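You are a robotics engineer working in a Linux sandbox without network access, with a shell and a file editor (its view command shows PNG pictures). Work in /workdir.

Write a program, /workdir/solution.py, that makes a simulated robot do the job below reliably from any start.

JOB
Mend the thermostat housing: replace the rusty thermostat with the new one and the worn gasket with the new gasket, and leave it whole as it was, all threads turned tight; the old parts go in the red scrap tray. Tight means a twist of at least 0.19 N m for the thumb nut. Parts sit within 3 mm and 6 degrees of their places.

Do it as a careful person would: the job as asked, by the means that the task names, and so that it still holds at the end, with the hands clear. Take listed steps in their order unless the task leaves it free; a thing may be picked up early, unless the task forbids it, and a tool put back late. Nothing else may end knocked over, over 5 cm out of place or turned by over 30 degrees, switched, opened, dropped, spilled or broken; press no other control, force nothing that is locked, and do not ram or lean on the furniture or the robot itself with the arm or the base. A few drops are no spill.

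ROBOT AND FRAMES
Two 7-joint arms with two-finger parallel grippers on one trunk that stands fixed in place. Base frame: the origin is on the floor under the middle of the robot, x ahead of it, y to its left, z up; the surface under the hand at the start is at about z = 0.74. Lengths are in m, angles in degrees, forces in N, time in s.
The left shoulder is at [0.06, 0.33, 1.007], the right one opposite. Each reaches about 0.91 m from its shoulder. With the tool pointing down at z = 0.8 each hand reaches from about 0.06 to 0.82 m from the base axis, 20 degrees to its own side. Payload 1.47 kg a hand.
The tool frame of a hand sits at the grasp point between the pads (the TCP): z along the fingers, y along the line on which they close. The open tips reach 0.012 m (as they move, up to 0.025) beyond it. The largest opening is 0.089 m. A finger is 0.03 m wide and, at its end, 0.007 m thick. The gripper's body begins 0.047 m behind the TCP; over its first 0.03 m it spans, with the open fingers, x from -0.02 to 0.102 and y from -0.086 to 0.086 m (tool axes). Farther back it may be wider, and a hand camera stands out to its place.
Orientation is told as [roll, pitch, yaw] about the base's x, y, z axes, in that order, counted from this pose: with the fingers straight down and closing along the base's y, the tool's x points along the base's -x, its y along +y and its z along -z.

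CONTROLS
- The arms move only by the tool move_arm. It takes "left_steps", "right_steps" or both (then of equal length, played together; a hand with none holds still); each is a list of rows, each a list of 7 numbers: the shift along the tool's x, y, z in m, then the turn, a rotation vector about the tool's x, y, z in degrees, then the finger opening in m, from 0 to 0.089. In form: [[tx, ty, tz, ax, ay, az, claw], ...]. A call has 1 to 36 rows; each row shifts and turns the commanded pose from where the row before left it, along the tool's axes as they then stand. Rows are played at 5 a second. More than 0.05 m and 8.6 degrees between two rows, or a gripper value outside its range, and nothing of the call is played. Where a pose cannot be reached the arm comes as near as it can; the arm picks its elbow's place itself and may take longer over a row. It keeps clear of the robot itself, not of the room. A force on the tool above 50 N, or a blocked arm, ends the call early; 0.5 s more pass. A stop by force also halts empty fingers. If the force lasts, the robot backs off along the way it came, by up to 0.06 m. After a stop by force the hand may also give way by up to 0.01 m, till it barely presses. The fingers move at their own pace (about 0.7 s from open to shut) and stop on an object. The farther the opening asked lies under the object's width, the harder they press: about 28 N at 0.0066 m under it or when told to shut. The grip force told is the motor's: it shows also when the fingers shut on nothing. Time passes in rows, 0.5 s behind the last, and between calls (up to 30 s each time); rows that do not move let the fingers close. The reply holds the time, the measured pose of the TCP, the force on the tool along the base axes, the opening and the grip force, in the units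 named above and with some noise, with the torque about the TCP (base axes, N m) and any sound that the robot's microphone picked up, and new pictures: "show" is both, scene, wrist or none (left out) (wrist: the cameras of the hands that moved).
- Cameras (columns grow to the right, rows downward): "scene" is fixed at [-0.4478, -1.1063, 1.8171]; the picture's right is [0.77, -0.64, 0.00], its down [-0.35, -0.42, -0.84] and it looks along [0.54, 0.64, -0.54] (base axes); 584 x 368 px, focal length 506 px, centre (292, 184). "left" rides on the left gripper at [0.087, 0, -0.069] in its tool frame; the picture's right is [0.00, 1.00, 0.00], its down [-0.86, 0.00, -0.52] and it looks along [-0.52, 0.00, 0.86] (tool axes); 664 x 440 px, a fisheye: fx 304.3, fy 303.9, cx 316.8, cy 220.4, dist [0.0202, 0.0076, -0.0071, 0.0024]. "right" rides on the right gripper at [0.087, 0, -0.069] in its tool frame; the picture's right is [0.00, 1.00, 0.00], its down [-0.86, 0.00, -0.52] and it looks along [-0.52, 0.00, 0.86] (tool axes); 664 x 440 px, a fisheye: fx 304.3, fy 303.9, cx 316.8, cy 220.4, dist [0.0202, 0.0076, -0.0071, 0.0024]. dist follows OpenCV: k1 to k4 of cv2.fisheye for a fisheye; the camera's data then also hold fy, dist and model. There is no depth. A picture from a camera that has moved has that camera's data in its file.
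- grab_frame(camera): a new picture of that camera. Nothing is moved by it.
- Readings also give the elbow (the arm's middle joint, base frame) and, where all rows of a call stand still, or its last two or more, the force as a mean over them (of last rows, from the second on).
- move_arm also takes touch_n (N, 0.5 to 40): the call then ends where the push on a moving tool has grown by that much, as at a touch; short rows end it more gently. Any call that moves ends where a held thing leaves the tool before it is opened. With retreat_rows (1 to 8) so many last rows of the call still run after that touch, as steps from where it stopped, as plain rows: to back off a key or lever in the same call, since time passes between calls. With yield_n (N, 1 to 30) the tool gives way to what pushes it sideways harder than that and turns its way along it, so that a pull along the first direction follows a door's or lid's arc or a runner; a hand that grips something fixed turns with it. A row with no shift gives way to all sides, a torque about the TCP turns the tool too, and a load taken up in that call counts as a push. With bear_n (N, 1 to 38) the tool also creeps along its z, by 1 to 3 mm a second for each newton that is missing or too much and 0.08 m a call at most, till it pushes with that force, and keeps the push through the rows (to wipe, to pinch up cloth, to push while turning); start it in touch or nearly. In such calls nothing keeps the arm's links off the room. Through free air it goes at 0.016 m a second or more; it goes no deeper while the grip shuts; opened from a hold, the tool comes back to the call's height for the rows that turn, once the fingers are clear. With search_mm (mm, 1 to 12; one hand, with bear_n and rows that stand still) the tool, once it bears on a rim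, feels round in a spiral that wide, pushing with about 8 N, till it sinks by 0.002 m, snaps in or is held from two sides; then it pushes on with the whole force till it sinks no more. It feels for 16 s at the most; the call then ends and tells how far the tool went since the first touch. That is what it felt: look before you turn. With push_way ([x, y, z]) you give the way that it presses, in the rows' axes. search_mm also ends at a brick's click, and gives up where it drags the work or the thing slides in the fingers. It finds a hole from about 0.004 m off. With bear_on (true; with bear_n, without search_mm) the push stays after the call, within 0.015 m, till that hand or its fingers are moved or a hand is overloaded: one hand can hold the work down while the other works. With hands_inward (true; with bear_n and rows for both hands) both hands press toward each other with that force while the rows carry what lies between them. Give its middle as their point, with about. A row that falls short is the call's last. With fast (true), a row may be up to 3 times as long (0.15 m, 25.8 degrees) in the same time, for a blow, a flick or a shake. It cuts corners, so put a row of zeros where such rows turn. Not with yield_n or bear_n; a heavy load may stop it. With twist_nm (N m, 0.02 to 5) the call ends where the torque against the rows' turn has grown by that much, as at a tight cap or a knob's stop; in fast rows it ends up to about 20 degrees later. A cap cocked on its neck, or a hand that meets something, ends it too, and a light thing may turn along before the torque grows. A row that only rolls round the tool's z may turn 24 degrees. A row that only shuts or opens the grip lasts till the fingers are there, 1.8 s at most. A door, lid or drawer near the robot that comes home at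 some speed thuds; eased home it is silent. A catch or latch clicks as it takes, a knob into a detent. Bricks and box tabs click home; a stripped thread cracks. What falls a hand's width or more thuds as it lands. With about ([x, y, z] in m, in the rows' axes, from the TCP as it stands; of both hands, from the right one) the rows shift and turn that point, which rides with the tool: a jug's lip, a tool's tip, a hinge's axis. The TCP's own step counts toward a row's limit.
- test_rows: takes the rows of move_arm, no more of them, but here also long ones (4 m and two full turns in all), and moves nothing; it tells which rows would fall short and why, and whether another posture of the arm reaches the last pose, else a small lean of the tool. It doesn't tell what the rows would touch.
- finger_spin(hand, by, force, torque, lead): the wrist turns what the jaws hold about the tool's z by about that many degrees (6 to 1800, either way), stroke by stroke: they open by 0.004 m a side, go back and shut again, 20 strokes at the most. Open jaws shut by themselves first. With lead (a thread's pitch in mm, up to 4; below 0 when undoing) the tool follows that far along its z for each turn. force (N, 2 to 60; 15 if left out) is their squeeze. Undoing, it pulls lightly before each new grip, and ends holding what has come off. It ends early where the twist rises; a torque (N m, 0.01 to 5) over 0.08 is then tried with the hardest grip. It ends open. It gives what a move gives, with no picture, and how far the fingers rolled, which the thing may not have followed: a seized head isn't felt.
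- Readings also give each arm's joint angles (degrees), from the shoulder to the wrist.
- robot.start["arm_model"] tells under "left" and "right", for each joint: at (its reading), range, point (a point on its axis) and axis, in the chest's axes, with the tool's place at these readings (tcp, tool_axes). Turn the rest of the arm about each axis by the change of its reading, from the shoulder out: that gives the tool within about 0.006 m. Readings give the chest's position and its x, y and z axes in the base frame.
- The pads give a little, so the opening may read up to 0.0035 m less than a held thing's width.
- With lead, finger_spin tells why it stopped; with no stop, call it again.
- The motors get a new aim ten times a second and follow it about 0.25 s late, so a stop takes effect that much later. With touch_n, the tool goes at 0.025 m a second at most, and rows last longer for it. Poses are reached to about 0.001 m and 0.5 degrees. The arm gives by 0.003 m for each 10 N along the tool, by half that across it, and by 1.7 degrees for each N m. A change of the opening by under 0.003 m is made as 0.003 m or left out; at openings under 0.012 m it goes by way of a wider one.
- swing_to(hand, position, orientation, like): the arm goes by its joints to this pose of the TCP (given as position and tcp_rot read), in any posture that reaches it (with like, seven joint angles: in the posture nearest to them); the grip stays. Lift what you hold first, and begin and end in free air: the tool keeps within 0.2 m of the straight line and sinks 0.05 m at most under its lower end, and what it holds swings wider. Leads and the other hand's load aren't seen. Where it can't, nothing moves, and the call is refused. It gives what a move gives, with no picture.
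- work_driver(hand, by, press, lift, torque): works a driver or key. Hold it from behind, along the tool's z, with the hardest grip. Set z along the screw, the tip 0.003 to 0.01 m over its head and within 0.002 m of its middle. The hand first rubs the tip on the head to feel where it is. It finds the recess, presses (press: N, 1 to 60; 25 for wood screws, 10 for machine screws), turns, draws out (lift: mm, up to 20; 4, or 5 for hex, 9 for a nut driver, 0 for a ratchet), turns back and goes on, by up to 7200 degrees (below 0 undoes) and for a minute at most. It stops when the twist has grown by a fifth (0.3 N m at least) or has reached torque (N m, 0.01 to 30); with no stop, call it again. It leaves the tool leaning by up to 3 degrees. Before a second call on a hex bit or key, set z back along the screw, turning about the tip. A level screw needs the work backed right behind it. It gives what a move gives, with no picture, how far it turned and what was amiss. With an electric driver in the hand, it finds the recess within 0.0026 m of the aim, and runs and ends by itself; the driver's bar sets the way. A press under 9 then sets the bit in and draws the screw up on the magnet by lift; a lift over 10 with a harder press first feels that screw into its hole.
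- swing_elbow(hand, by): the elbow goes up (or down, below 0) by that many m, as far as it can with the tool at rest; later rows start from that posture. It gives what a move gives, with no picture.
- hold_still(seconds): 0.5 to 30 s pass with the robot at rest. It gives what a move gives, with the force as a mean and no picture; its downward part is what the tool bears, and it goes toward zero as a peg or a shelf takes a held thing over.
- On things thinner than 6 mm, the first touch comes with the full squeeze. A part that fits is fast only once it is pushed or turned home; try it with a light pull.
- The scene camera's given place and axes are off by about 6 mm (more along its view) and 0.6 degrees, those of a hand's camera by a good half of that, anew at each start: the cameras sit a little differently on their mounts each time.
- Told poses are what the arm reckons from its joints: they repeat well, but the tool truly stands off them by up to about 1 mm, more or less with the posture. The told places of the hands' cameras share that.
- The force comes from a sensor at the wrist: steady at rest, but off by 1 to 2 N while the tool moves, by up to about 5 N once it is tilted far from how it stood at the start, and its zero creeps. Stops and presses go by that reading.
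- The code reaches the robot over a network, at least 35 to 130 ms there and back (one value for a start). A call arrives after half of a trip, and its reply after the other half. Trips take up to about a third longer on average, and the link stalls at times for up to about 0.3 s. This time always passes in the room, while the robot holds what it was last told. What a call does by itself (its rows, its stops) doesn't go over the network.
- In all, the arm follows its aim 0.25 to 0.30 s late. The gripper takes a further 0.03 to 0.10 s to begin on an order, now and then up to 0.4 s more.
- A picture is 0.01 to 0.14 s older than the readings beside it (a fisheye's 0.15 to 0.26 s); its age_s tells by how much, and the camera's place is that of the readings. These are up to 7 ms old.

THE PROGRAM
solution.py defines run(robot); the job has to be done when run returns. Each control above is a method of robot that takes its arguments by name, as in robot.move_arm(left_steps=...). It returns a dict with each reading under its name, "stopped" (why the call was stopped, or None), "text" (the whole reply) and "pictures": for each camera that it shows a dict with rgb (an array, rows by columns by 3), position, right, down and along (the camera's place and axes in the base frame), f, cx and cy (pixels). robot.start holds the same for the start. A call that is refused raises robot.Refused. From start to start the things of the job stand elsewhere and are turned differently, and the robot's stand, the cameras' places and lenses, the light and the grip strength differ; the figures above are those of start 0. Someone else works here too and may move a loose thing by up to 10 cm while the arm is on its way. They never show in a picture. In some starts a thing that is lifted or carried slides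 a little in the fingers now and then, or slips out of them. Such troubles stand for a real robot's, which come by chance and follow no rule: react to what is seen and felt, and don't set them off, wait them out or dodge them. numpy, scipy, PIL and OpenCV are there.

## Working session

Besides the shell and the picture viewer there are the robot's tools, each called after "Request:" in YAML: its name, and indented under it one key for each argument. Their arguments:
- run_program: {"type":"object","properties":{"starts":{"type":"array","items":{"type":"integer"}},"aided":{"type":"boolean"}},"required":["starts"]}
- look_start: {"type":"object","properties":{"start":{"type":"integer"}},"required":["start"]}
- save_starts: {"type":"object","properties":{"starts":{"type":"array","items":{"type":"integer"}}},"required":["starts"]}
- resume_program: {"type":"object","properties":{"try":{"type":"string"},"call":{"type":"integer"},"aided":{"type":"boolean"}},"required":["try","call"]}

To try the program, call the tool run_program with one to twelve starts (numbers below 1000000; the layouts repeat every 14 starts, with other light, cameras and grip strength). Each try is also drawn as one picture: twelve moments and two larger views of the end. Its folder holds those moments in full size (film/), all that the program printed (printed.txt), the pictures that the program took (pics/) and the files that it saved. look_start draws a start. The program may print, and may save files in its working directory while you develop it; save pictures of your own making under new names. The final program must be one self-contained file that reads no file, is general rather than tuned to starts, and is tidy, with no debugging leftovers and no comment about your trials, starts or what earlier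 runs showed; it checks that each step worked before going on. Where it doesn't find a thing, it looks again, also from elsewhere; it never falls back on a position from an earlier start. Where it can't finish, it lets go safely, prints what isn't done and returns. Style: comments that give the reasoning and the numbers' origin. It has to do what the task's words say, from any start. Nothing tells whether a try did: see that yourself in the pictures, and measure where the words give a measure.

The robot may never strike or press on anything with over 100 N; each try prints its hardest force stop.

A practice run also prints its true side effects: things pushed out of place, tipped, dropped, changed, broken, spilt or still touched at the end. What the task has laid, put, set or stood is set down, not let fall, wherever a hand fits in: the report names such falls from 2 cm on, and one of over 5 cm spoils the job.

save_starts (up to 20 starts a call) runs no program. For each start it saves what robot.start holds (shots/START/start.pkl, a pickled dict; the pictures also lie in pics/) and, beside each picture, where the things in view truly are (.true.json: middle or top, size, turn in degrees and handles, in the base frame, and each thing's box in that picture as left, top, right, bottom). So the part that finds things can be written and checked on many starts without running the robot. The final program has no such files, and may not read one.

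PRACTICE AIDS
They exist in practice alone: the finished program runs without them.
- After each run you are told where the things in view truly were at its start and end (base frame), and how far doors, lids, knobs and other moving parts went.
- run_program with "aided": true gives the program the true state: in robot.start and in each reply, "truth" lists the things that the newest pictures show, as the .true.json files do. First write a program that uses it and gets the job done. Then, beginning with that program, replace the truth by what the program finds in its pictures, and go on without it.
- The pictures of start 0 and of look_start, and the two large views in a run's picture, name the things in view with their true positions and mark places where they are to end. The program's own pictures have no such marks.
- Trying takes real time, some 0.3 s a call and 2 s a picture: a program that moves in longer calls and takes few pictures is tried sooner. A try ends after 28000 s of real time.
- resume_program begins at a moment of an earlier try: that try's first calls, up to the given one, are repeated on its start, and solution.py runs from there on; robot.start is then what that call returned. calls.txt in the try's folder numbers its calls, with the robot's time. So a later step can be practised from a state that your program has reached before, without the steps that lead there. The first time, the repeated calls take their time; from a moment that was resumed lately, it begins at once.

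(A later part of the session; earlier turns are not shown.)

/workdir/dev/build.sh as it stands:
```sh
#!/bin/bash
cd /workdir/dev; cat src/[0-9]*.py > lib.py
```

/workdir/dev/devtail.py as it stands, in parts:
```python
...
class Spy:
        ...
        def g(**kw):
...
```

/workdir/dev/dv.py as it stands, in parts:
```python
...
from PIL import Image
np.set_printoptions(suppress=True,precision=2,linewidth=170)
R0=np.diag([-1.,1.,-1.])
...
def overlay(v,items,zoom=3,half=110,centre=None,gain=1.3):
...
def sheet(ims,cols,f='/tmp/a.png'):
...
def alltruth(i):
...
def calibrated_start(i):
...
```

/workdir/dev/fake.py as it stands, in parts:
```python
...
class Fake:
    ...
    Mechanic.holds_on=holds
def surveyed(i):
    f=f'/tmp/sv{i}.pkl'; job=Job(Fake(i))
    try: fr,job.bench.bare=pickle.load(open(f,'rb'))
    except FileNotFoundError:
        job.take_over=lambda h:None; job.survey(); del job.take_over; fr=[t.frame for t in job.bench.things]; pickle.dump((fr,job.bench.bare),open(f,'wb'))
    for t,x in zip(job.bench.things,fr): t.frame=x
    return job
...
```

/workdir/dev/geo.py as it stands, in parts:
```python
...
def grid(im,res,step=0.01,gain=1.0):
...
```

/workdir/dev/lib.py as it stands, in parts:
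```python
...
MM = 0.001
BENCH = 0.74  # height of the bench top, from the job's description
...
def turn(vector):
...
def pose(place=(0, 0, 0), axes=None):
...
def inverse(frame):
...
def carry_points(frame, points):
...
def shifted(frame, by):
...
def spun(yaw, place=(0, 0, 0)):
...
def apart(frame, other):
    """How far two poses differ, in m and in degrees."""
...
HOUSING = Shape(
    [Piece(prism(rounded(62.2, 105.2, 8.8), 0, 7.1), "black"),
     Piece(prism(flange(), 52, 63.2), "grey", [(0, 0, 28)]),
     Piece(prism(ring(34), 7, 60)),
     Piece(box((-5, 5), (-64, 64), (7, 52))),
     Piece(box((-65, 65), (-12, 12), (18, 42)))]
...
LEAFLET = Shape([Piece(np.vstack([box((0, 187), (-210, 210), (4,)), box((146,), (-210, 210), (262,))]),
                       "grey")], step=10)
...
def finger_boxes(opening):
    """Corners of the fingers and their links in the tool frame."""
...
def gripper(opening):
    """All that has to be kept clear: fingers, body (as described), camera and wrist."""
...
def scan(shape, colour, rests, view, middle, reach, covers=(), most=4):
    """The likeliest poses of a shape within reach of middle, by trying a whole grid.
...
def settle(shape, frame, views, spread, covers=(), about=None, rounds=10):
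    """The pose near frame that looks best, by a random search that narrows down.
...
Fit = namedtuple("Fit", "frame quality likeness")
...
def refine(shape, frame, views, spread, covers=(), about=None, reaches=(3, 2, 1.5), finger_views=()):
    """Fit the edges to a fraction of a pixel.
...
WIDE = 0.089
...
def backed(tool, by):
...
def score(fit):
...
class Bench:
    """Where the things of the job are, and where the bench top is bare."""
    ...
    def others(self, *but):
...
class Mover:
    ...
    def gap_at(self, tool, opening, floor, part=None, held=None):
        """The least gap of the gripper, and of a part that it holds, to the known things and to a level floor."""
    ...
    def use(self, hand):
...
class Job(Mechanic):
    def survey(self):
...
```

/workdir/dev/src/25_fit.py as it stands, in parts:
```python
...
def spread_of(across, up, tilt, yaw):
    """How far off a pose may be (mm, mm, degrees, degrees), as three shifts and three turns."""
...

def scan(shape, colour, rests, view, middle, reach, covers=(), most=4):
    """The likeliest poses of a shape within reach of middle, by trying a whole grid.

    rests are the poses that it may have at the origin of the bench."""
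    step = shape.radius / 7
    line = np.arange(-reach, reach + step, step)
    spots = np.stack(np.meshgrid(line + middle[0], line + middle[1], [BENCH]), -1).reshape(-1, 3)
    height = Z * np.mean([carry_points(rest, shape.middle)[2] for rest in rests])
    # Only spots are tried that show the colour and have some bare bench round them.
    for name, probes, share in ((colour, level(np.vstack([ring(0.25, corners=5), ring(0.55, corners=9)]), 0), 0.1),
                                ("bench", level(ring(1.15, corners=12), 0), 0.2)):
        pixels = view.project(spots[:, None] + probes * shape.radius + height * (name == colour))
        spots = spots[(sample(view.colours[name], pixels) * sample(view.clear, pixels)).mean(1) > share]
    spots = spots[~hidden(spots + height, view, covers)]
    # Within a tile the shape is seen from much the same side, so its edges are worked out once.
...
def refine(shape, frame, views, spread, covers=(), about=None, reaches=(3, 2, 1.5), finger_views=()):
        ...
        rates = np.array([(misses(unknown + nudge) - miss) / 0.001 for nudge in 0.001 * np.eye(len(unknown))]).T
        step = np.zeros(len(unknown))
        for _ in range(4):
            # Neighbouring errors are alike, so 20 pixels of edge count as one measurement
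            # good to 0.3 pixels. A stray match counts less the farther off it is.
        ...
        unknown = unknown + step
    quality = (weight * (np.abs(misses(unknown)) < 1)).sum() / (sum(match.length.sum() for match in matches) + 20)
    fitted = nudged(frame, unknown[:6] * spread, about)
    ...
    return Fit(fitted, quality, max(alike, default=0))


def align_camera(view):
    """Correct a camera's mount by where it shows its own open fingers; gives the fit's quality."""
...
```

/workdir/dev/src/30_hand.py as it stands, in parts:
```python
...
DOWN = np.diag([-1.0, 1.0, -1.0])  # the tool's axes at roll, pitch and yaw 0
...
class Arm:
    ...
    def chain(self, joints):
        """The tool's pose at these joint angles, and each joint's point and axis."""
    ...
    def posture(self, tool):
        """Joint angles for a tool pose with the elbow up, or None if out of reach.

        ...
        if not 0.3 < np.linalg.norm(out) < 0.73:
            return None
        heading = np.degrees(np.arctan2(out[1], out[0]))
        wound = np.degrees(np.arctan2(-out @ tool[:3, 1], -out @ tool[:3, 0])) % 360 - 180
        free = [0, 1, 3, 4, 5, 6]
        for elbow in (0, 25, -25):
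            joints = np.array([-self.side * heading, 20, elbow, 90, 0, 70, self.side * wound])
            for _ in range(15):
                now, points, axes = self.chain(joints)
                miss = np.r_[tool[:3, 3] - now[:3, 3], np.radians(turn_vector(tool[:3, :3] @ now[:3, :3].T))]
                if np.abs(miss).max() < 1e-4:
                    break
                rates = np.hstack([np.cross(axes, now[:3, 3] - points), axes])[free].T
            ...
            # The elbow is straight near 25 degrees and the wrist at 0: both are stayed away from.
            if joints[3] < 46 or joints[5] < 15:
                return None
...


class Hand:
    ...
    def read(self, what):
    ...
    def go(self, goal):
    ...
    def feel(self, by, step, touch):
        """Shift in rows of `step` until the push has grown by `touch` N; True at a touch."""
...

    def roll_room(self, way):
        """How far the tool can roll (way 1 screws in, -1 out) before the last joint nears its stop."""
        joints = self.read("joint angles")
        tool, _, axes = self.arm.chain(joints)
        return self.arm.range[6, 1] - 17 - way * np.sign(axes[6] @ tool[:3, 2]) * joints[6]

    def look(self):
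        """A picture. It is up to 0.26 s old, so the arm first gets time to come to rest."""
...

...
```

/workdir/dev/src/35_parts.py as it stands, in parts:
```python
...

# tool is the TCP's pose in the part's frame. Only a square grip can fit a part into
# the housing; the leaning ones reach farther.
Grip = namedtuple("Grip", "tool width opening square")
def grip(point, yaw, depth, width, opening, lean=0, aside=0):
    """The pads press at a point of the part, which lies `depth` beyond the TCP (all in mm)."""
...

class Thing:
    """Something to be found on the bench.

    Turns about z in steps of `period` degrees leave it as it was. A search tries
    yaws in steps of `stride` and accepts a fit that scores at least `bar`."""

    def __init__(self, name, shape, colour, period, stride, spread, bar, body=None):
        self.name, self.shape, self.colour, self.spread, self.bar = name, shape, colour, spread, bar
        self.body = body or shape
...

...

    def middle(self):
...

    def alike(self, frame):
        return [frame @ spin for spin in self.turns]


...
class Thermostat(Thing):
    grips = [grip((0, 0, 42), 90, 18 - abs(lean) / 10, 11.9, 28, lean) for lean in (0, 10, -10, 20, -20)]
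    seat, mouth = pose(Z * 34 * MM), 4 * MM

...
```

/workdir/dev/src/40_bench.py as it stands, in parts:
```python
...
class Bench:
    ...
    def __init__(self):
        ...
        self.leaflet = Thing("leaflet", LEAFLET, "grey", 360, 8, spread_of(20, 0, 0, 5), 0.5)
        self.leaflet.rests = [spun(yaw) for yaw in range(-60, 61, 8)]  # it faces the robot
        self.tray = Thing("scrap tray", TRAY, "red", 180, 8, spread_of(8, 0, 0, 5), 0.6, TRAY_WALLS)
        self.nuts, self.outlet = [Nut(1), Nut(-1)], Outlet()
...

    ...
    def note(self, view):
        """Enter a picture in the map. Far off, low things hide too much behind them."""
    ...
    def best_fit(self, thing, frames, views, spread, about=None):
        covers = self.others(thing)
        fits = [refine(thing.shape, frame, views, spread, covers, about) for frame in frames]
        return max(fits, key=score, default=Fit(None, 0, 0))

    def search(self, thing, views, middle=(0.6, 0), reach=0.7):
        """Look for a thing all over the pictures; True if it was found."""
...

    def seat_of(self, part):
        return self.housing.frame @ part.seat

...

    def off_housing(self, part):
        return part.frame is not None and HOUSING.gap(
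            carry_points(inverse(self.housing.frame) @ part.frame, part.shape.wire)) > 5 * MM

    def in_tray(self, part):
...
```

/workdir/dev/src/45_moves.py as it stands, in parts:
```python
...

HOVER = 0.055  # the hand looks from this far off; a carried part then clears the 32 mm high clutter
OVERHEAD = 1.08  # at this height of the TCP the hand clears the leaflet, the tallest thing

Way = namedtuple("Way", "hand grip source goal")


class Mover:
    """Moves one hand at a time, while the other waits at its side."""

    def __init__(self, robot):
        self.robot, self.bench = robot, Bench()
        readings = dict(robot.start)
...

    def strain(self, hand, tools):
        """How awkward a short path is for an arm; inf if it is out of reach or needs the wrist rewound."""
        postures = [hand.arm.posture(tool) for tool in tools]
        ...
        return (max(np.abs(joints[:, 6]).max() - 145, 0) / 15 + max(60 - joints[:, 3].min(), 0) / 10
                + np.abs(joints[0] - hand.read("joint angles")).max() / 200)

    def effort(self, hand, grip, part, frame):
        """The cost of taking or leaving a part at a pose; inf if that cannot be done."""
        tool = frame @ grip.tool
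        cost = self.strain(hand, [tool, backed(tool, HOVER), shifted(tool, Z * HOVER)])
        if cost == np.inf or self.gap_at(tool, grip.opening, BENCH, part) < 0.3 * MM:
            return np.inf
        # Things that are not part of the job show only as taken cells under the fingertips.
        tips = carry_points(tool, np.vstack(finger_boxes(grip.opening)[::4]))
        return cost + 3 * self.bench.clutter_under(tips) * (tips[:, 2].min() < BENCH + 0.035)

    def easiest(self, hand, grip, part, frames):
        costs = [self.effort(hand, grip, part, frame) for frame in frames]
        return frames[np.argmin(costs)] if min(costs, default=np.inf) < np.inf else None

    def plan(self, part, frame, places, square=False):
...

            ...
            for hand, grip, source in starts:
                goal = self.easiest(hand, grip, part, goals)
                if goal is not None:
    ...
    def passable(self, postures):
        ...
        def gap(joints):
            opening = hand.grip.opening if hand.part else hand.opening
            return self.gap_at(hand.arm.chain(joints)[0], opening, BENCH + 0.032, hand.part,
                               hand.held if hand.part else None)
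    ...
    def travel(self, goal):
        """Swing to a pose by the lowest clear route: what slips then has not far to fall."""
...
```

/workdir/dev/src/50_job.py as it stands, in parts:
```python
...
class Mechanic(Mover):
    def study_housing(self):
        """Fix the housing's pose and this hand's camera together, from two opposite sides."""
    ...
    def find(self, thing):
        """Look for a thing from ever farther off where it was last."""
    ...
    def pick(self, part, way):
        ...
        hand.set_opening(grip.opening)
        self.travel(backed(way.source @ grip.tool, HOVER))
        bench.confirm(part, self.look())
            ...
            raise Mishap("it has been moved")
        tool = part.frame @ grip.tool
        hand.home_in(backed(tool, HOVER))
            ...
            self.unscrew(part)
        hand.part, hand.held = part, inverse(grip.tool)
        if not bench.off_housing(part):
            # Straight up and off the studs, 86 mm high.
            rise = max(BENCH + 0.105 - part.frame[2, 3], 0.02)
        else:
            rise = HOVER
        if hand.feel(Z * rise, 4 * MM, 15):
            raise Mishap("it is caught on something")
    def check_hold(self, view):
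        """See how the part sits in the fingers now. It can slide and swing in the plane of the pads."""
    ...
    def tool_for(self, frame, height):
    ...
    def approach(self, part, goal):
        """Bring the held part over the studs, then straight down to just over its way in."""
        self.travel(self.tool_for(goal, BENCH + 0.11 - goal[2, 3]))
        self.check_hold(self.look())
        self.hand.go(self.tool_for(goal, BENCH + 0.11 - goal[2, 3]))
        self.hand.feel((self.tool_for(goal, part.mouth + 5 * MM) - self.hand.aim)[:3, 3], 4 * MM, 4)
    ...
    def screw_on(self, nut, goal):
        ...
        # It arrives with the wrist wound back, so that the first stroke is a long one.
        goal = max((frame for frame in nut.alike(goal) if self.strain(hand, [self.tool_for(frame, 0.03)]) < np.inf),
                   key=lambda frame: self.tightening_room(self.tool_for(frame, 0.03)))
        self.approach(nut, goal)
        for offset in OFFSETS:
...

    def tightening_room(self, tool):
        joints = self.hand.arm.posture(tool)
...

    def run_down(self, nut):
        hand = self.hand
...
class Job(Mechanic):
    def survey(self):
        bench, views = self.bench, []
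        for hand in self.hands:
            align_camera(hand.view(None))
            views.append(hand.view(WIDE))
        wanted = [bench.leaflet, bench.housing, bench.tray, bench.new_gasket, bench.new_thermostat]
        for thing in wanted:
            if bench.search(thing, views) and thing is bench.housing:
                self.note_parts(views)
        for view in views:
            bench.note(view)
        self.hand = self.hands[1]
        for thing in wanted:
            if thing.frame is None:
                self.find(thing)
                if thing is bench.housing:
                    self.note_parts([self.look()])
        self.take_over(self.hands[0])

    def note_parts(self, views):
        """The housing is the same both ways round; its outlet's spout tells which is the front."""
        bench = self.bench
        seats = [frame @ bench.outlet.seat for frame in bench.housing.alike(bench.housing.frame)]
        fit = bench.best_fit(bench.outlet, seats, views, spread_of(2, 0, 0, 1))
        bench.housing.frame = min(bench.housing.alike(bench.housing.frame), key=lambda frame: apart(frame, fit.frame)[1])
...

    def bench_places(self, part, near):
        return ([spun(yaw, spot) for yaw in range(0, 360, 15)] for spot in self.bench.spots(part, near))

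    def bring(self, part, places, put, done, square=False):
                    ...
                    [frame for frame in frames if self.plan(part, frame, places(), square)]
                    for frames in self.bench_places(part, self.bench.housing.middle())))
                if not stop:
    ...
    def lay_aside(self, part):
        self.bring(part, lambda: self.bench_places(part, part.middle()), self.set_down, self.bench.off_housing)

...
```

```bash
cd /workdir/dev && python3 - <<'E'
def sub(f,a,b):
    s=open(f).read(); assert a in s,(f,a); open(f,'w').write(s.replace(a,b,1))
sub('src/40_bench.py','''    def off_housing(self, part):
        return part.frame is not None and HOUSING.gap(
            carry_points(inverse(self.housing.frame) @ part.frame, part.shape.wire)) > 5 * MM
''','''    def laid_aside(self, part):
        return part.frame is not None and part.underside(part.frame) < BENCH + 0.02
''')
sub('src/35_parts.py','''    def alike(self, frame):''','''    def underside(self, frame):
        return carry_points(frame, self.shape.points)[:, 2].min()

    def alike(self, frame):''')
f='src/45_moves.py'
sub(f,'''Way = namedtuple("Way", "hand grip source goal")
''','''Way = namedtuple("Way", "hand grip source goal")


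def rise(part, frame):
    """How far a part goes straight up from a pose: off the housing, till it is 2 cm over the 86 mm studs."""
    height = part.underside(frame) - BENCH
    return HOVER if height < 0.02 else max(0.106 - height, 0.02)
''')
sub(f,'''    def strain(self, hand, tools):
        """How awkward a short path is for an arm; inf if it is out of reach or needs the wrist rewound."""''','''    def strain(self, hand, tools, before):
        """How awkward a short path is for an arm that comes from the joint angles `before`.

        It is inf if the path is out of reach or needs the wrist rewound on the way."""''')
sub(f,'np.abs(joints[0] - hand.read("joint angles")).max() / 200','np.abs(joints[0] - before).max() / 200')
sub(f,'def effort(self, hand, grip, part, frame):','def effort(self, hand, grip, part, frame, before):')
sub(f,'shifted(tool, Z * HOVER)])','shifted(tool, Z * rise(part, frame))], before)')
sub(f,'''    def easiest(self, hand, grip, part, frames):
        costs = [self.effort(hand, grip, part, frame) for frame in frames]''','''    def easiest(self, hand, grip, part, frames, source=None):
        before = hand.read("joint angles") if source is None else hand.arm.posture(source @ grip.tool)
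        costs = [self.effort(hand, grip, part, frame, before) for frame in frames]''')
sub(f,'self.easiest(hand, grip, part, goals)','self.easiest(hand, grip, part, goals, source)')
f='src/50_job.py'
sub(f,'''        if not bench.off_housing(part):
            # Straight up and off the studs, 86 mm high.
            rise = max(BENCH + 0.105 - part.frame[2, 3], 0.02)
        else:
            rise = HOVER
        if hand.feel(Z * rise, 4 * MM, 15):''','''        part.frame = hand.tool() @ hand.held
        if hand.feel(Z * rise(part, part.frame), 4 * MM, 15):''')
sub(f,'''        self.travel(self.tool_for(goal, BENCH + 0.11 - goal[2, 3]))
        self.check_hold(self.look())
        self.hand.go(self.tool_for(goal, BENCH + 0.11 - goal[2, 3]))''','''        self.travel(self.tool_for(goal, rise(part, goal)))
        self.check_hold(self.look())
        self.hand.go(self.tool_for(goal, rise(part, goal)))''')
sub(f,'self.bench.off_housing)','self.bench.laid_aside)')
sub(f,'''        goal = max((frame for frame in nut.alike(goal) if self.strain(hand, [self.tool_for(frame, 0.03)]) < np.inf),
                   key=lambda frame: self.tightening_room(self.tool_for(frame, 0.03)))
''','''        goal = min(nut.alike(goal), key=lambda frame: abs(hand.arm.roll_room(
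            hand.arm.posture(self.tool_for(frame, rise(nut, frame))), -1) - 15))
''')
s=open(f).read(); a=s.index('    def tightening_room'); b=s.index('    def run_down'); open(f,'w').write(s[:a]+s[b:])
f='src/30_hand.py'
s=open(f).read(); a=s.index('    def roll_room'); b=s.index('    def look(self)')
s=s[:a]+'''    def roll_room(self, way):
        return self.arm.roll_room(self.read("joint angles"), way)

'''+s[b:]
s=s.replace('''        return None


class Hand:''','''        return None

    def roll_room(self, joints, way):
        """How far the tool can roll (way 1 screws in, -1 out) till the last joint is 17 degrees off its stop."""
        if joints is None:
            return -np.inf
        tool, _, axes = self.chain(joints)
        return self.range[6, 1] - 17 - way * np.sign(axes[6] @ tool[:3, 2]) * joints[6]


class Hand:''')
open(f,'w').write(s)
E
./build.sh; python3 fake.py 1 0 1 2 3 4 5 6 7 8 9 10 11 12 13 | grep -v "grip 0 from" 
```

```text
Traceback (most recent call last):
  File "/workdir/dev/fake.py", line 34, in surveyed
    try: fr,job.bench.bare=pickle.load(open(f,'rb'))
                                       ~~~~^^^^^^^^
FileNotFoundError: [Errno 2] No such file or directory: '/tmp/sv12.pkl'

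During handling of the above exception, another exception occurred:

Traceback (most recent call last):
  File "/workdir/dev/fake.py", line 40, in <module>
    jobs={int(i):surveyed(int(i)) for i in sys.argv[2:]}; patch()
                 ~~~~~~~~^^^^^^^^
  File "/workdir/dev/fake.py", line 36, in surveyed
    job.take_over=lambda h:None; job.survey(); del job.take_over; fr=[t.frame for t in job.bench.things]; pickle.dump((fr,job.bench.bare),open(f,'wb'))
                                 ~~~~~~~~~~^^
  File "/workdir/dev/lib.py", line 1388, in survey
    self.find(thing)
    ~~~~~~~~~^^^^^^^
  File "/workdir/dev/lib.py", line 1176, in find
    self.travel(tool)
    ~~~~~~~~~~~^^^^^^
  File "/workdir/dev/lib.py", line 1087, in travel
    hand.swing(tool, joints)
    ~~~~~~~~~~^^^^^^^^^^^^^^
  File "/workdir/dev/lib.py", line 756, in swing
    stopped = self.call("swing_to", hand=self.name, position=goal[:3, 3].tolist(),
  File "/workdir/dev/lib.py", line 699, in call
    reply = getattr(self.robot, control)(**options)
            ~~~~~~~^^^^^^^^^^^^^^^^^^^^^
AttributeError: 'Fake' object has no attribute 'swing_to'
```

```bash
cd /workdir/dev && cat > t16.py <<'E'
from fake import *
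ob=Bench.best_fit
def bf(s,thing,frames,views,spread,about=None):
    covers=s.others(thing); fits=sorted([refine(thing.shape,f,views,spread,covers,about) for f in frames],key=score,reverse=True)
    if not fits: print(thing.name,'none',end=' | '); return Fit(None,0,0)
    b=fits[0]; far=[f for f in fits if apart(f.frame,b.frame)[0]>0.02 or thing.name=='water outlet' and f is not b]
    N={'housing':'worn gasket','leaflet':'thermostat leaflet','scrap tray':'red scrap tray'}.get(thing.name,thing.name); t=T[N]
    e=np.linalg.norm((carry_points(b.frame,thing.shape.middle)-t.get('centre',t.get('top')))[:2])*1e3
    print('%s %.2f (%.2f) e%.0f'%(thing.name[-7:],score(b),score(far[0]) if far else 0,e),end=' | '); return b
Bench.best_fit=bf
for i in range(14):
    T=alltruth(i); job=Job(Fake(i)); job.take_over=lambda h:None; job.find=lambda t:print('FIND',t.name,end=' '); t0=time.time(); print(i,end=': '); job.survey(); print('%.0fs'%(time.time()-t0))
E
python3 t16.py
```

```text
0: leaflet 0.63 (0.26) e3 | housing 0.51 (0.33) e4 |  outlet 0.39 (0.38) e5 | ap tray 0.73 (0.42) e3 |  gasket 0.82 (0.34) e6 | rmostat 0.63 (0.36) e1 | 7s
1: leaflet 0.71 (0.35) e6 | housing 0.47 (0.26) e3 |  outlet 0.35 (0.30) e5 | ap tray 0.74 (0.42) e4 |  gasket 0.76 (0.32) e4 | rmostat 0.65 (0.32) e1 | 7s
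2: leaflet 0.85 (0.49) e1 | housing 0.53 (0.33) e1 |  outlet 0.48 (0.39) e1 | ap tray 0.80 (0.59) e1 |  gasket 0.84 (0.49) e2 | rmostat 0.63 (0.37) e1 | 7s
3: leaflet 0.85 (0.57) e4 | housing 0.50 (0.34) e1 |  outlet 0.47 (0.39) e2 | ap tray 0.78 (0.45) e2 |  gasket 0.91 (0.00) e2 | rmostat 0.78 (0.39) e2 | 7s
4: leaflet 0.71 (0.54) e4 | housing 0.52 (0.29) e2 |  outlet 0.48 (0.35) e5 | ap tray 0.79 (0.42) e2 |  gasket 0.84 (0.36) e4 | rmostat 0.69 (0.30) e2 | 7s
5: leaflet 0.74 (0.38) e2 | housing 0.42 (0.31) e2 |  outlet 0.43 (0.37) e2 | ap tray 0.71 (0.40) e3 |  gasket 0.76 (0.00) e7 | rmostat 0.68 (0.33) e1 | 7s
6: leaflet 0.72 (0.42) e7 | housing 0.50 (0.28) e3 |  outlet 0.38 (0.30) e3 | ap tray 0.82 (0.47) e3 |  gasket 0.86 (0.00) e5 | rmostat 0.57 (0.35) e3 | 7s
7: leaflet 0.73 (0.42) e5 | housing 0.52 (0.34) e3 |  outlet 0.49 (0.40) e1 | ap tray 0.79 (0.48) e5 |  gasket 0.79 (0.39) e11 | rmostat 0.61 (0.36) e2 | 7s
8: leaflet 0.69 (0.47) e5 | housing 0.57 (0.24) e2 |  outlet 0.47 (0.41) e3 | ap tray 0.79 (0.51) e4 |  gasket 0.83 (0.32) e2 | rmostat 0.77 (0.39) e2 | 7s
9: leaflet 0.72 (0.31) e3 | housing 0.56 (0.30) e0 |  outlet 0.49 (0.33) e1 | ap tray 0.79 (0.45) e1 |  gasket 0.81 (0.00) e5 | rmostat 0.64 (0.33) e0 | 7s
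10: leaflet 0.72 (0.54) e4 | housing 0.58 (0.36) e2 |  outlet 0.50 (0.44) e2 | ap tray 0.89 (0.40) e2 |  gasket 0.88 (0.28) e2 | rmostat 0.64 (0.42) e2 | 7s
11: leaflet 0.76 (0.31) e7 | housing 0.47 (0.30) e3 |  outlet 0.44 (0.34) e1 | ap tray 0.78 (0.52) e3 |  gasket 0.88 (0.00) e7 | rmostat 0.62 (0.42) e2 | 7s
12: leaflet 0.52 (0.51) e724 | housing 0.58 (0.43) e2 |  outlet 0.48 (0.42) e2 | ap tray 0.84 (0.39) e2 |  gasket 0.79 (0.42) e2 | rmostat 0.68 (0.35) e1 | 7s
13: leaflet 0.81 (0.34) e5 | housing 0.54 (0.36) e2 |  outlet 0.39 (0.34) e4 | ap tray 0.83 (0.36) e3 |  gasket 0.87 (0.29) e1 | rmostat 0.71 (0.35) e1 | 7s
```

```bash
cd /workdir/dev && cat > t17.py <<'E'
from fake import *
b=Bench(); vs=calibrated_start(12); th=b.leaflet; ims=[]
for v in vs:
    for fr in scan(th.shape,th.colour,th.rests,v,(0.6,0),0.7):
        s=settle(th.shape,fr,[v],th.spread); f=refine(th.shape,s,vs,th.spread); g=refine(th.shape,s,[v],th.spread); print(v.h,f.frame[:3,3],f[1:],g[1:])
t=alltruth(12)['thermostat leaflet']; fr=spun(t['yaw']+90,[*t['centre'][:2],BENCH])@pose([-0.093,0,0])
sheet([overlay(v,[(LEAFLET,fr)],zoom=1,half=330,centre=(332,220))[110:550] for v in vs],2)
E
python3 t17.py
```

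```text
left [0.18 0.1  0.74] (np.float64(0.3983417516022463), np.float64(0.6409100817272816)) (np.float64(0.5431176892518986), np.float64(0.5436938764755893))
left [0.67 0.06 0.74] (np.float64(0.22376397445607168), np.float64(0.2319352196128287)) (np.float64(0.2842069251744076), np.float64(0.20530965329205686))
left [0.18 0.42 0.74] (np.float64(0.3776477864971592), np.float64(0.586003203871687)) (np.float64(0.46904467905001807), np.float64(0.5449875918204725))
left [0.9  0.1  0.74] (np.float64(0.7786755260019538), np.float64(0.5200199913518966)) (np.float64(0.6972255668184831), np.float64(0.5165350683755431))
right [0.17 0.03 0.74] (np.float64(0.2613641884226326), np.float64(0.37947694702101725)) (np.float64(0.5537237946197566), np.float64(0.15511476304822028))
right [ 0.17 -0.18  0.74] (np.float64(0.0628219107556851), np.float64(0.30899755793417816)) (np.float64(0.03678782312586349), np.float64(0.4365051290046447))
right [ 0.8  -0.01  0.74] (np.float64(0.23000001805668763), np.float64(0.1663016932623908)) (np.float64(0.22721815481553603), np.float64(0.21381021160102756))
right [ 0.92 -0.01  0.74] (np.float64(0.5624487363269733), np.float64(0.2731807366480635)) (np.float64(0.540971503702891), np.float64(0.2964875513847325))
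```

```bash
cd /workdir/dev && python3 - <<'E'
def sub(f,a,b):
    s=open(f).read(); assert a in s,(f,a); open(f,'w').write(s.replace(a,b,1))
f='src/25_fit.py'
sub(f,'''def scan(shape, colour, rests, view, middle, reach, covers=(), most=4):
    """The likeliest poses of a shape within reach of middle, by trying a whole grid.''','''def scan(shape, colour, rests, view, xs, ys, covers=(), most=4):
    """The likeliest poses of a shape within the ranges xs and ys, by trying a whole grid.''')
sub(f,'''    line = np.arange(-reach, reach + step, step)
    spots = np.stack(np.meshgrid(line + middle[0], line + middle[1], [BENCH]), -1).reshape(-1, 3)''','''    spots = np.stack(np.meshgrid(np.arange(*xs, step), np.arange(*ys, step), [BENCH]), -1).reshape(-1, 3)''')
f='src/40_bench.py'
sub(f,'''        covers = self.others(thing)
        frames = [settle(thing.shape, frame, [view], thing.spread, covers) for view in views
                  for frame in scan(thing.shape, thing.colour, thing.rests, view, middle, reach, covers)]''','''        covers = self.others(thing)
        xs, ys = (max(middle[0] - reach, thing.beyond), middle[0] + reach), (middle[1] - reach, middle[1] + reach)
        frames = [settle(thing.shape, frame, [view], thing.spread, covers) for view in views
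                  for frame in scan(thing.shape, thing.colour, thing.rests, view, xs, ys, covers)]''')
sub(f,'''        self.leaflet.rests = [spun(yaw) for yaw in range(-60, 61, 8)]  # it faces the robot
''','''        # It faces the robot from the back of the bench; the floor in front is as grey as it is.
        self.leaflet.rests, self.leaflet.beyond = [spun(yaw) for yaw in range(-60, 61, 8)], 0.5
''')
sub('src/35_parts.py','''and accepts a fit that scores at least `bar`."""
''','''and accepts a fit that scores at least `bar`."""

    beyond = 0.15  # it is looked for from this x on
''')
f='src/50_job.py'
s=open(f).read(); a=s.index('    def survey'); b=s.index('    def bench_places')
s=s[:a]+'''    def survey(self):
        """Find the things of the job, the big ones first, as they hide or mimic the small ones."""
        bench, views = self.bench, []
        for hand in self.hands:
            align_camera(hand.view(None))
            views.append(hand.view(WIDE))
        self.hand = self.hands[1]
        for thing in (bench.leaflet, bench.housing):
            if not bench.search(thing, views):
                self.find(thing)
        bench.assemble(bench.housing.frame)
        for thing in (bench.tray, bench.new_gasket, bench.new_thermostat):
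            bench.search(thing, views)
        for view in views:
            bench.note(view)
        self.use(self.hands[0])
        views = self.study_housing()
        # The housing is the same both ways round; the outlet has to go back with its spout as it is.
        seats = [frame @ bench.outlet.seat for frame in bench.housing.alike(bench.housing.frame)]
        seat = bench.best_fit(bench.outlet, seats, views, spread_of(1, 0, 0, 0.5)).frame
        self.hand.housing = min(bench.housing.alike(bench.housing.frame), key=lambda frame: apart(frame, seat)[1])
        bench.assemble(self.hand.housing)

'''+s[b:]
open(f,'w').write(s)
sub('src/40_bench.py','''    def seat_of(self, part):''','''    def assemble(self, frame):
        """Note the housing as it is at first, with the old parts in it."""
        self.housing.frame = frame
        for part in (*self.nuts, self.outlet, self.old_gasket, self.old_thermostat):
            part.frame = self.seat_of(part)

    def seat_of(self, part):''')
sub('fake.py',"job.take_over=lambda h:None; job.survey(); del job.take_over;","job.use=lambda h:None; job.study_housing=lambda:[]; job.survey(); del job.use,job.study_housing; job.bench.assemble(min(job.bench.housing.alike(job.bench.housing.frame),key=lambda f:apart(f,np.eye(4))[1]));")
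sub('src/25_fit.py','''    quality = (weight''','''    quality = (weight''')
E
./build.sh; rm -f /tmp/sv*.pkl; sed -i 's/job.study_housing=lambda:\[\];/job.study_housing=lambda:[job.hands[0].view(WIDE)];/' fake.py;  python3 fake.py 1 0 1 2 3 4 5 6 7 8 9 10 11 12 13 | grep -v "left grip 0 from" 
```

```text
start 0 ok 6.8s swings 41
 water outlet: right grip 3 from [0.64 0.12 0.81] to [ 0.81 -0.16  0.74]
 new gasket: right grip 0 from [ 0.48 -0.34  0.75] to [0.64 0.12 0.8 ]
 water outlet: right grip 3 from [ 0.81 -0.16  0.74] to [0.42 0.27 0.74]
start 1 ok 6.2s swings 34
 new thermostat: right grip 0 from [ 0.67 -0.27  0.74] to [ 0.59 -0.03  0.77]
 new gasket: right grip 0 from [ 0.6  -0.45  0.75] to [ 0.59 -0.03  0.8 ]
 water outlet: right grip 0 from [ 0.41 -0.23  0.74] to [ 0.59 -0.03  0.81]
 left thumb nut: right grip 0 from [0.45 0.02 0.74] to [0.59 0.02 0.82]
 right thumb nut: right grip 0 from [ 0.45 -0.09  0.74] to [ 0.59 -0.09  0.82]
start 2 ok 19.1s swings 42
 right thumb nut: right grip 1 from [ 0.65 -0.03  0.82] to [ 0.78 -0.09  0.74]
 water outlet: right grip 0 from [0.65 0.02 0.81] to [0.45 0.09 0.74]
 rusty thermostat: left grip 1 from [0.65 0.02 0.77] to [0.76 0.15 0.74]
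 new gasket: right grip 0 from [ 0.66 -0.43  0.75] to [0.65 0.02 0.8 ]
 water outlet: right grip 0 from [0.45 0.09 0.74] to [0.65 0.02 0.81]
 right thumb nut: right grip 1 from [ 0.78 -0.09  0.74] to [0.5  0.02 0.74]
 right thumb nut: right grip 0 from [0.5  0.02 0.74] to [ 0.65 -0.03  0.82]
start 3 ok 6.0s swings 35
 water outlet: right grip 0 from [ 0.55 -0.03  0.81] to [ 0.7  -0.27  0.74]
 new thermostat: right grip 0 from [ 0.65 -0.12  0.74] to [ 0.55 -0.03  0.77]
 new gasket: right grip 0 from [ 0.34 -0.31  0.75] to [ 0.55 -0.03  0.8 ]
 water outlet: right grip 0 from [ 0.7  -0.27  0.74] to [ 0.55 -0.03  0.81]
 left thumb nut: right grip 0 from [0.4  0.02 0.74] to [0.55 0.02 0.82]
 right thumb nut: right grip 0 from [ 0.4  -0.08  0.74] to [ 0.55 -0.09  0.82]
start 4 ok 6.5s swings 36
 new gasket: right grip 0 from [ 0.63 -0.27  0.75] to [0.59 0.17 0.8 ]
start 5 ok 6.4s swings 39
 new thermostat: right grip 0 from [ 0.61 -0.23  0.74] to [ 0.55 -0.03  0.77]
 new gasket: right grip 0 from [ 0.6  -0.48  0.74] to [ 0.55 -0.03  0.8 ]
 water outlet: right grip 0 from [0.35 0.06 0.74] to [ 0.55 -0.03  0.81]
 left thumb nut: right grip 0 from [0.48 0.15 0.74] to [0.55 0.02 0.82]
 right thumb nut: right grip 0 from [ 0.4  -0.08  0.74] to [ 0.55 -0.08  0.82]
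start 6 ok 19.7s swings 46
 right thumb nut: left grip 1 from [0.64 0.12 0.82] to [0.79 0.1  0.74]
 rusty thermostat: left grip 1 from [0.64 0.17 0.77] to [0.76 0.53 0.74]
 new gasket: right grip 0 from [ 0.68 -0.24  0.74] to [ 0.46 -0.09  0.74]
 right thumb nut: left grip 1 from [0.79 0.1  0.74] to [0.5  0.17 0.74]
start 7 ok 19.1s swings 46
 right thumb nut: left grip 1 from [0.65 0.12 0.82] to [0.78 0.06 0.74]
 rusty thermostat: left grip 1 from [0.65 0.17 0.77] to [0.76 0.48 0.74]
 new gasket: right grip 6 from [ 0.77 -0.25  0.75] to [0.44 0.14 0.74]
 right thumb nut: left grip 1 from [0.78 0.06 0.74] to [0.5  0.17 0.74]
start 8 ok 6.4s swings 37
 new gasket: right grip 0 from [ 0.73 -0.36  0.75] to [0.59 0.07 0.8 ]
 water outlet: right grip 0 from [0.4  0.26 0.74] to [0.59 0.07 0.81]
start 9 ok 6.2s swings 36
 new thermostat: right grip 0 from [ 0.48 -0.35  0.74] to [ 0.59 -0.03  0.77]
 new gasket: right grip 0 from [ 0.54 -0.5   0.75] to [ 0.59 -0.03  0.8 ]
 water outlet: right grip 0 from [0.4  0.06 0.74] to [ 0.59 -0.03  0.81]
 left thumb nut: right grip 0 from [0.52 0.14 0.74] to [0.59 0.02 0.82]
 right thumb nut: right grip 0 from [ 0.45 -0.08  0.74] to [ 0.6  -0.08  0.82]
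start 10 Trouble('the new thermostat is out of reach') 3.7s swings 20
start 11 ok 7.0s swings 34
 right thumb nut: right grip 0 from [ 0.59 -0.03  0.82] to [ 0.7  -0.13  0.74]
 new gasket: right grip 0 from [ 0.56 -0.4   0.74] to [0.59 0.02 0.8 ]
 right thumb nut: right grip 0 from [ 0.7  -0.13  0.74] to [ 0.59 -0.03  0.82]
start 12 Trouble('the new gasket is out of reach') 3.6s swings 23
start 13 ok 5.5s swings 36
 right thumb nut: right grip 0 from [ 0.64 -0.08  0.82] to [ 0.5  -0.08  0.74]
 water outlet: right grip 0 from [ 0.64 -0.03  0.81] to [0.42 0.11 0.74]
 worn gasket: right grip 0 from [ 0.64 -0.03  0.8 ] to [0.58 0.21 0.74]
 new gasket: right grip 0 from [ 0.61 -0.44  0.75] to [ 0.64 -0.03  0.8 ]
 water outlet: right grip 0 from [0.42 0.11 0.74] to [ 0.64 -0.03  0.81]
 left thumb nut: right grip 0 from [0.5  0.02 0.74] to [0.64 0.02 0.82]
 right thumb nut: right grip 0 from [ 0.5  -0.08  0.74] to [ 0.64 -0.08  0.82]
```

```bash
cd /workdir/dev && cat > t18.py <<'E'
from fake import *
for i,attr in((12,'new_gasket'),(10,'new_thermostat'),(7,'new_gasket')):
    job=surveyed(i); part=getattr(job.bench,attr); print(i,part.frame[:3,3],part.frame[:3,0],part.frame[:3,2],part.underside(part.frame))
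    for h in job.hands[1:] if attr=='new_gasket' else job.hands:
      for k,g in enumerate(part.grips):
        o=[]
        for fr in part.alike(part.frame):
            t=fr@g.tool; d=[np.linalg.norm(x[:3,3]-.247*x[:3,2]-h.arm.shoulder) for x in(t,backed(t,HOVER),shifted(t,Z*HOVER))]
            o.append('%s %s gap %.1f'%(np.round(d,3),''.join('x' if h.arm.posture(x) is None else 'o' for x in(t,backed(t,HOVER),shifted(t,Z*HOVER))),job.gap_at(t,g.opening,BENCH,part)*1e3))
        print(h.name,k,' | '.join(o))
ims=[]
for i in(0,1,2,3,6,11):
    job=surveyed(i); im=cv2.resize((job.bench.bare*255).astype(np.uint8)[::-1,::-1],None,fx=2.2,fy=2.2,interpolation=0); ims.append(im)
sheet(ims,3)
E
sed -i 's/precision=2/precision=3/' dv.py; python3 t18.py
```

```text
12 [ 0.799 -0.242  0.752] [-0.602  0.775  0.195] [ 0.225 -0.07   0.972] 0.740076341006651
right 0 [0.832 0.846 0.834] xxx gap -1.4 | [0.778 0.793 0.781] xxx gap 18.7
right 1 [0.832 0.846 0.834] xxx gap -1.4 | [0.778 0.793 0.781] xxx gap 18.7
right 2 [0.859 0.879 0.86 ] xxx gap 0.5 | [0.756 0.766 0.76 ] xxx gap 22.5
right 3 [0.806 0.814 0.808] xxx gap 2.5 | [0.801 0.82  0.803] xxx gap 20.6
right 4 [0.806 0.814 0.808] xxx gap 2.5 | [0.801 0.82  0.803] xxx gap 20.6
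right 5 [0.859 0.879 0.86 ] xxx gap 0.5 | [0.756 0.766 0.76 ] xxx gap 22.5
right 6 [0.89  0.915 0.89 ] xxx gap 0.7 | [0.73  0.736 0.734] xxx gap 22.2
right 7 [0.775 0.777 0.777] xxx gap 2.2 | [0.827 0.851 0.828] xxx gap 20.8
right 8 [0.775 0.777 0.777] xxx gap 2.2 | [0.827 0.851 0.828] xxx gap 20.1
right 9 [0.89  0.915 0.89 ] xxx gap 0.0 | [0.73  0.736 0.734] xxx gap 22.2
10 [0.799 0.013 0.74 ] [0.413 0.911 0.   ] [-0. -0.  1.] 0.7399914586302501
left 0 [0.805 0.81  0.81 ] xxx gap 28.4 | [0.805 0.81  0.81 ] xxx gap -17.2
left 1 [0.759 0.754 0.764] xxx gap 22.8 | [0.851 0.864 0.855] xxx gap 2.0
left 2 [0.851 0.864 0.855] xxx gap 10.8 | [0.759 0.754 0.764] xxx gap -26.4
left 3 [0.715 0.699 0.718] xox gap 2.4 | [0.894 0.916 0.897] xxx gap 16.7
left 4 [0.894 0.916 0.897] xxx gap -8.8 | [0.715 0.699 0.718] xox gap -26.4
right 0 [0.816 0.821 0.821] xxx gap 28.4 | [0.816 0.821 0.821] xxx gap -17.2
right 1 [0.787 0.785 0.791] xxx gap 22.8 | [0.846 0.857 0.851] xxx gap 2.0
right 2 [0.846 0.857 0.851] xxx gap 10.8 | [0.787 0.785 0.791] xxx gap -26.4
right 3 [0.76  0.752 0.764] xxx gap 2.4 | [0.877 0.893 0.88 ] xxx gap 16.7
right 4 [0.877 0.893 0.88 ] xxx gap -8.8 | [0.76  0.752 0.764] xxx gap -26.4
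7 [ 0.769 -0.252  0.746] [ 0.347  0.921 -0.174] [0.171 0.12  0.978] 0.7349157965803292
right 0 [0.74  0.753 0.743] xxx gap 11.9 | [0.789 0.801 0.791] xxx gap -6.1
right 1 [0.74  0.753 0.743] xxx gap 11.9 | [0.789 0.801 0.791] xxx gap -6.1
right 2 [0.721 0.73  0.725] xxx gap 15.3 | [0.814 0.832 0.815] xxx gap -4.4
right 3 [0.76  0.778 0.763] xxx gap 13.6 | [0.765 0.772 0.767] xxx gap -2.6
right 4 [0.76  0.778 0.763] xxx gap 13.6 | [0.765 0.772 0.767] xxx gap -2.6
right 5 [0.721 0.73  0.725] xxx gap 15.3 | [0.814 0.832 0.815] xxx gap -4.4
right 6 [0.7   0.705 0.704] ooo gap 15.1 | [0.843 0.866 0.843] xxx gap -4.2
right 7 [0.785 0.806 0.785] xxx gap 13.7 | [0.738 0.739 0.74 ] xxx gap -2.9
right 8 [0.785 0.806 0.785] xxx gap 13.7 | [0.738 0.739 0.74 ] xxx gap -2.9
right 9 [0.7   0.705 0.704] ooo gap 15.1 | [0.843 0.866 0.843] xxx gap -4.2
```

View /tmp/a.png

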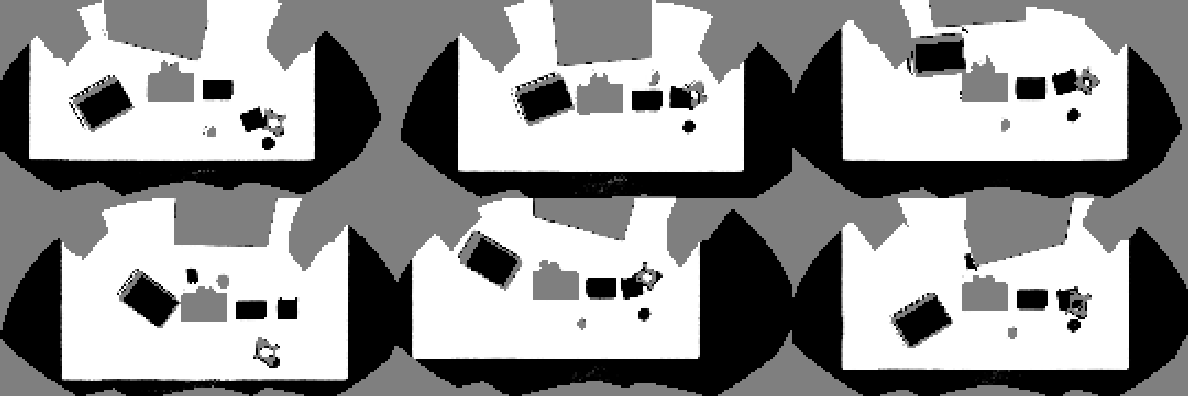

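```bash
cd /workdir/dev && python3 - <<'E'
def sub(f,a,b):
    s=open(f).read(); assert a in s,(f,a); open(f,'w').write(s.replace(a,b,1))
f='src/35_parts.py'
s=open(f).read(); a=s.index('# tool is the TCP'); b=s.index('class Thing:')
s=s[:a]+'''class Grip:
    """A way to hold a part: the pads press at a point of it, `depth` beyond the TCP (all in mm).

    Leaning (about the closing line) and rolling (across it) make the arm reach farther.
    A rolled part swings flat against the pads as it is lifted. Only a square grip
    is used to fit a part into the housing."""

    def __init__(self, point, yaw, depth, width, opening, lean=0, roll=0, aside=0):
        self.width, self.opening, self.square = width * MM, opening * MM, lean == roll == 0
        flat = turn(Z * yaw) @ DOWN @ turn(Y * lean)
        self.flat, self.rolled = (pose((point - axes @ (aside, 0, depth)) * MM, axes) for axes in (flat, flat @ turn(X * roll)))

    def poses(self, part, frame):
        """The tool's pose to take a part at frame, and the part's pose in the hand after that.

        The lowest corner of a finger stays 1.8 mm over what the part rests on."""
        corners = carry_points(frame @ self.rolled, np.vstack(finger_boxes(self.opening)))
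        lift = Z * np.clip(max(part.underside(frame), BENCH) + 1.8 * MM - corners[:, 2].min(), 0, 8 * MM)
        return shifted(frame @ self.rolled, lift), inverse(shifted(frame @ self.flat, lift)) @ frame


'''+s[b:]
s=s.replace('[grip(','[Grip(')
s=s.replace('''    grips = [Grip((-51.5, 0, 6), yaw, 20, 17.8, 34, lean, -9 * np.sign(lean))
             for lean in (0, 12, -12, 24, -24) for yaw in (180, 0)]''','''    grips = [Grip((-51.5, 0, 6), yaw, 20, 17.8, 30, lean, roll, -9 * np.sign(lean))
             for roll in (0, 10, -10) for lean in (0, 12, -12, 24, -24, 36, -36) for yaw in (180, 0)]''')
s=s.replace("for lean in (0, 10, -10, 20, -20)]","for lean in (0, 10, -10, 20, -20, 30, -30)]")
open(f,'w').write(s)
sub('src/30_hand.py','if joints[3] < 46 or','if joints[3] < 39 or')
f='src/45_moves.py'
sub(f,'''        tool = frame @ grip.tool
        cost = self.strain(hand, [tool, backed(tool, HOVER), shifted(tool, Z * rise(part, frame))], before)
        if cost == np.inf or self.gap_at(tool, grip.opening, BENCH, part) < 0.3 * MM:
            return np.inf
''','''        tool = grip.poses(part, frame)[0]
        cost = self.strain(hand, [tool, backed(tool, HOVER), shifted(tool, Z * rise(part, frame))], before)
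        body = carry_points(tool, gripper(grip.opening).points[-32:])
        if cost == np.inf or body[:, 2].min() < BENCH + CLUTTER or self.gap_at(tool, grip.opening, BENCH, part) < MM:
            return np.inf
''')
sub(f,'BENCH + 0.035)','BENCH + CLUTTER)')
s=open(f).read().replace('BENCH + 0.032','BENCH + CLUTTER').replace('''HOVER = 0.055  # the hand looks from this far off; a carried part then clears the 32 mm high clutter''','''CLUTTER = 0.033  # the other things that lie about are no higher than this
HOVER = 0.055  # the hand looks from this far off; a carried part then clears the clutter''').replace('hand.arm.posture(source @ grip.tool)','hand.arm.posture(grip.poses(part, source)[0])'); open(f,'w').write(s)
f='src/50_job.py'
s=open(f).read().replace('BENCH + 0.032','BENCH + CLUTTER'); open(f,'w').write(s)
sub(f,'self.travel(backed(way.source @ grip.tool, HOVER))','self.travel(backed(grip.poses(part, way.source)[0], HOVER))')
sub(f,'tool = part.frame @ grip.tool','tool, held = grip.poses(part, part.frame)')
sub(f,'hand.part, hand.held = part, inverse(grip.tool)','hand.part, hand.held = part, held')
sub(f,'''    def bench_places(self, part, near):
''','''    def bench_places(self, part, near=None):
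        """Bare places, by default in front of the housing, where both hands reach best."""
        near = self.bench.housing.middle() - X * 0.17 if near is None else near
''')
sub(f,'self.bench_places(part, self.bench.housing.middle())','self.bench_places(part)')
sub(f,'lambda: self.bench_places(part, part.middle()), self.set_down, self.bench.laid_aside)','lambda: self.bench_places(part), self.set_down, self.bench.laid_aside, square=True)')
E
./build.sh; python3 fake.py 1 0 1 2 3 4 5 6 7 8 9 10 11 12 13 | grep -v "left grip 0 from" | cut -c1-100 
```

```text
start 0 ok 5.8s swings 38
 new gasket: right grip 0 from [ 0.483 -0.34   0.748] to [0.644 0.116 0.804]
start 1 ok 4.9s swings 37
 new thermostat: right grip 0 from [ 0.668 -0.27   0.74 ] to [ 0.593 -0.032  0.774]
 new gasket: right grip 0 from [ 0.604 -0.452  0.753] to [ 0.593 -0.032  0.804]
 water outlet: right grip 0 from [0.39 0.11 0.74] to [ 0.593 -0.032  0.808]
 left thumb nut: right grip 0 from [ 0.42 -0.03  0.74] to [0.592 0.022 0.818]
 right thumb nut: right grip 0 from [ 0.45 -0.11  0.74] to [ 0.593 -0.086  0.818]
start 2 ok 6.0s swings 38
 rusty thermostat: left grip 1 from [0.646 0.02  0.774] to [0.755 0.154 0.744]
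 new gasket: right grip 0 from [ 0.66  -0.428  0.754] to [0.646 0.02  0.804]
 water outlet: right grip 0 from [0.46 0.18 0.74] to [0.646 0.02  0.808]
start 3 ok 5.3s swings 37
 new thermostat: right grip 0 from [ 0.648 -0.121  0.74 ] to [ 0.545 -0.031  0.774]
 new gasket: right grip 0 from [ 0.344 -0.307  0.751] to [ 0.545 -0.031  0.804]
 water outlet: right grip 0 from [0.34 0.1  0.74] to [ 0.545 -0.031  0.808]
 left thumb nut: right grip 0 from [ 0.37 -0.03  0.74] to [0.545 0.023 0.818]
 right thumb nut: right grip 0 from [ 0.4  -0.11  0.74] to [ 0.545 -0.085  0.818]
start 4 ok 7.3s swings 43
 new gasket: right grip 0 from [ 0.63  -0.268  0.747] to [0.593 0.169 0.804]
start 5 ok 4.6s swings 35
 new thermostat: right grip 0 from [ 0.612 -0.226  0.74 ] to [ 0.546 -0.03   0.774]
 new gasket: right grip 0 from [ 0.603 -0.478  0.742] to [ 0.546 -0.03   0.804]
 water outlet: right grip 0 from [ 0.35 -0.17  0.74] to [ 0.546 -0.03   0.808]
 left thumb nut: right grip 0 from [ 0.38 -0.03  0.74] to [0.546 0.024 0.818]
 right thumb nut: right grip 0 from [0.3  0.   0.74] to [ 0.546 -0.084  0.818]
start 6 ok 7.4s swings 44
 rusty thermostat: left grip 1 from [0.643 0.172 0.774] to [0.76  0.529 0.744]
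 new gasket: right grip 0 from [ 0.682 -0.243  0.744] to [ 0.45 -0.09  0.74]
start 7 ok 6.9s swings 37
 rusty thermostat: left grip 1 from [0.648 0.169 0.774] to [0.762 0.48  0.744]
 new gasket: right grip 6 from [ 0.769 -0.252  0.746] to [ 0.45 -0.1   0.74]
start 8 ok 7.0s swings 43
 new gasket: right grip 0 from [ 0.731 -0.359  0.749] to [0.594 0.072 0.804]
 water outlet: right grip 0 from [0.39 0.28 0.74] to [0.594 0.072 0.808]
start 9 ok 4.7s swings 37
 new thermostat: right grip 0 from [ 0.485 -0.355  0.74 ] to [ 0.595 -0.03   0.774]
 new gasket: right grip 0 from [ 0.544 -0.502  0.753] to [ 0.595 -0.03   0.804]
 water outlet: right grip 0 from [0.4  0.11 0.74] to [ 0.595 -0.03   0.808]
 left thumb nut: right grip 0 from [ 0.43 -0.03  0.74] to [0.595 0.024 0.818]
 right thumb nut: right grip 0 from [ 0.35 -0.06  0.74] to [ 0.596 -0.084  0.818]
start 10 ok 8.0s swings 43
 new thermostat: left grip 5 from [0.799 0.013 0.74 ] to [0.49 0.21 0.74]
 new gasket: right grip 0 from [ 0.737 -0.278  0.758] to [0.46 0.21 0.74]
start 11 ok 6.2s swings 37
 new gasket: right grip 0 from [ 0.559 -0.396  0.745] to [0.592 0.02  0.804]
 water outlet: right grip 0 from [ 0.39 -0.25  0.74] to [0.592 0.02  0.808]
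 left thumb nut: right grip 0 from [0.42 0.02 0.74] to [0.592 0.074 0.818]
 right thumb nut: right grip 0 from [0.45 0.1  0.74] to [ 0.592 -0.034  0.818]
start 12 ok 7.1s swings 42
 new gasket: right grip 10 from [ 0.799 -0.242  0.752] to [ 0.53 -0.1   0.74]
start 13 ok 5.7s swings 41
 right thumb nut: right grip 0 from [ 0.644 -0.084  0.818] to [0.49 0.05 0.74]
 water outlet: right grip 0 from [ 0.643 -0.03   0.808] to [0.41 0.13 0.74]
 worn gasket: right grip 0 from [ 0.643 -0.03   0.804] to [0.58  0.208 0.744]
 new gasket: right grip 0 from [ 0.614 -0.437  0.751] to [ 0.643 -0.03   0.804]
 water outlet: right grip 0 from [0.41 0.13 0.74] to [ 0.643 -0.03   0.808]
 left thumb nut: right grip 0 from [ 0.47 -0.03  0.74] to [0.643 0.024 0.818]
 right thumb nut: right grip 0 from [0.49 0.05 0.74] to [ 0.644 -0.084  0.818]
```

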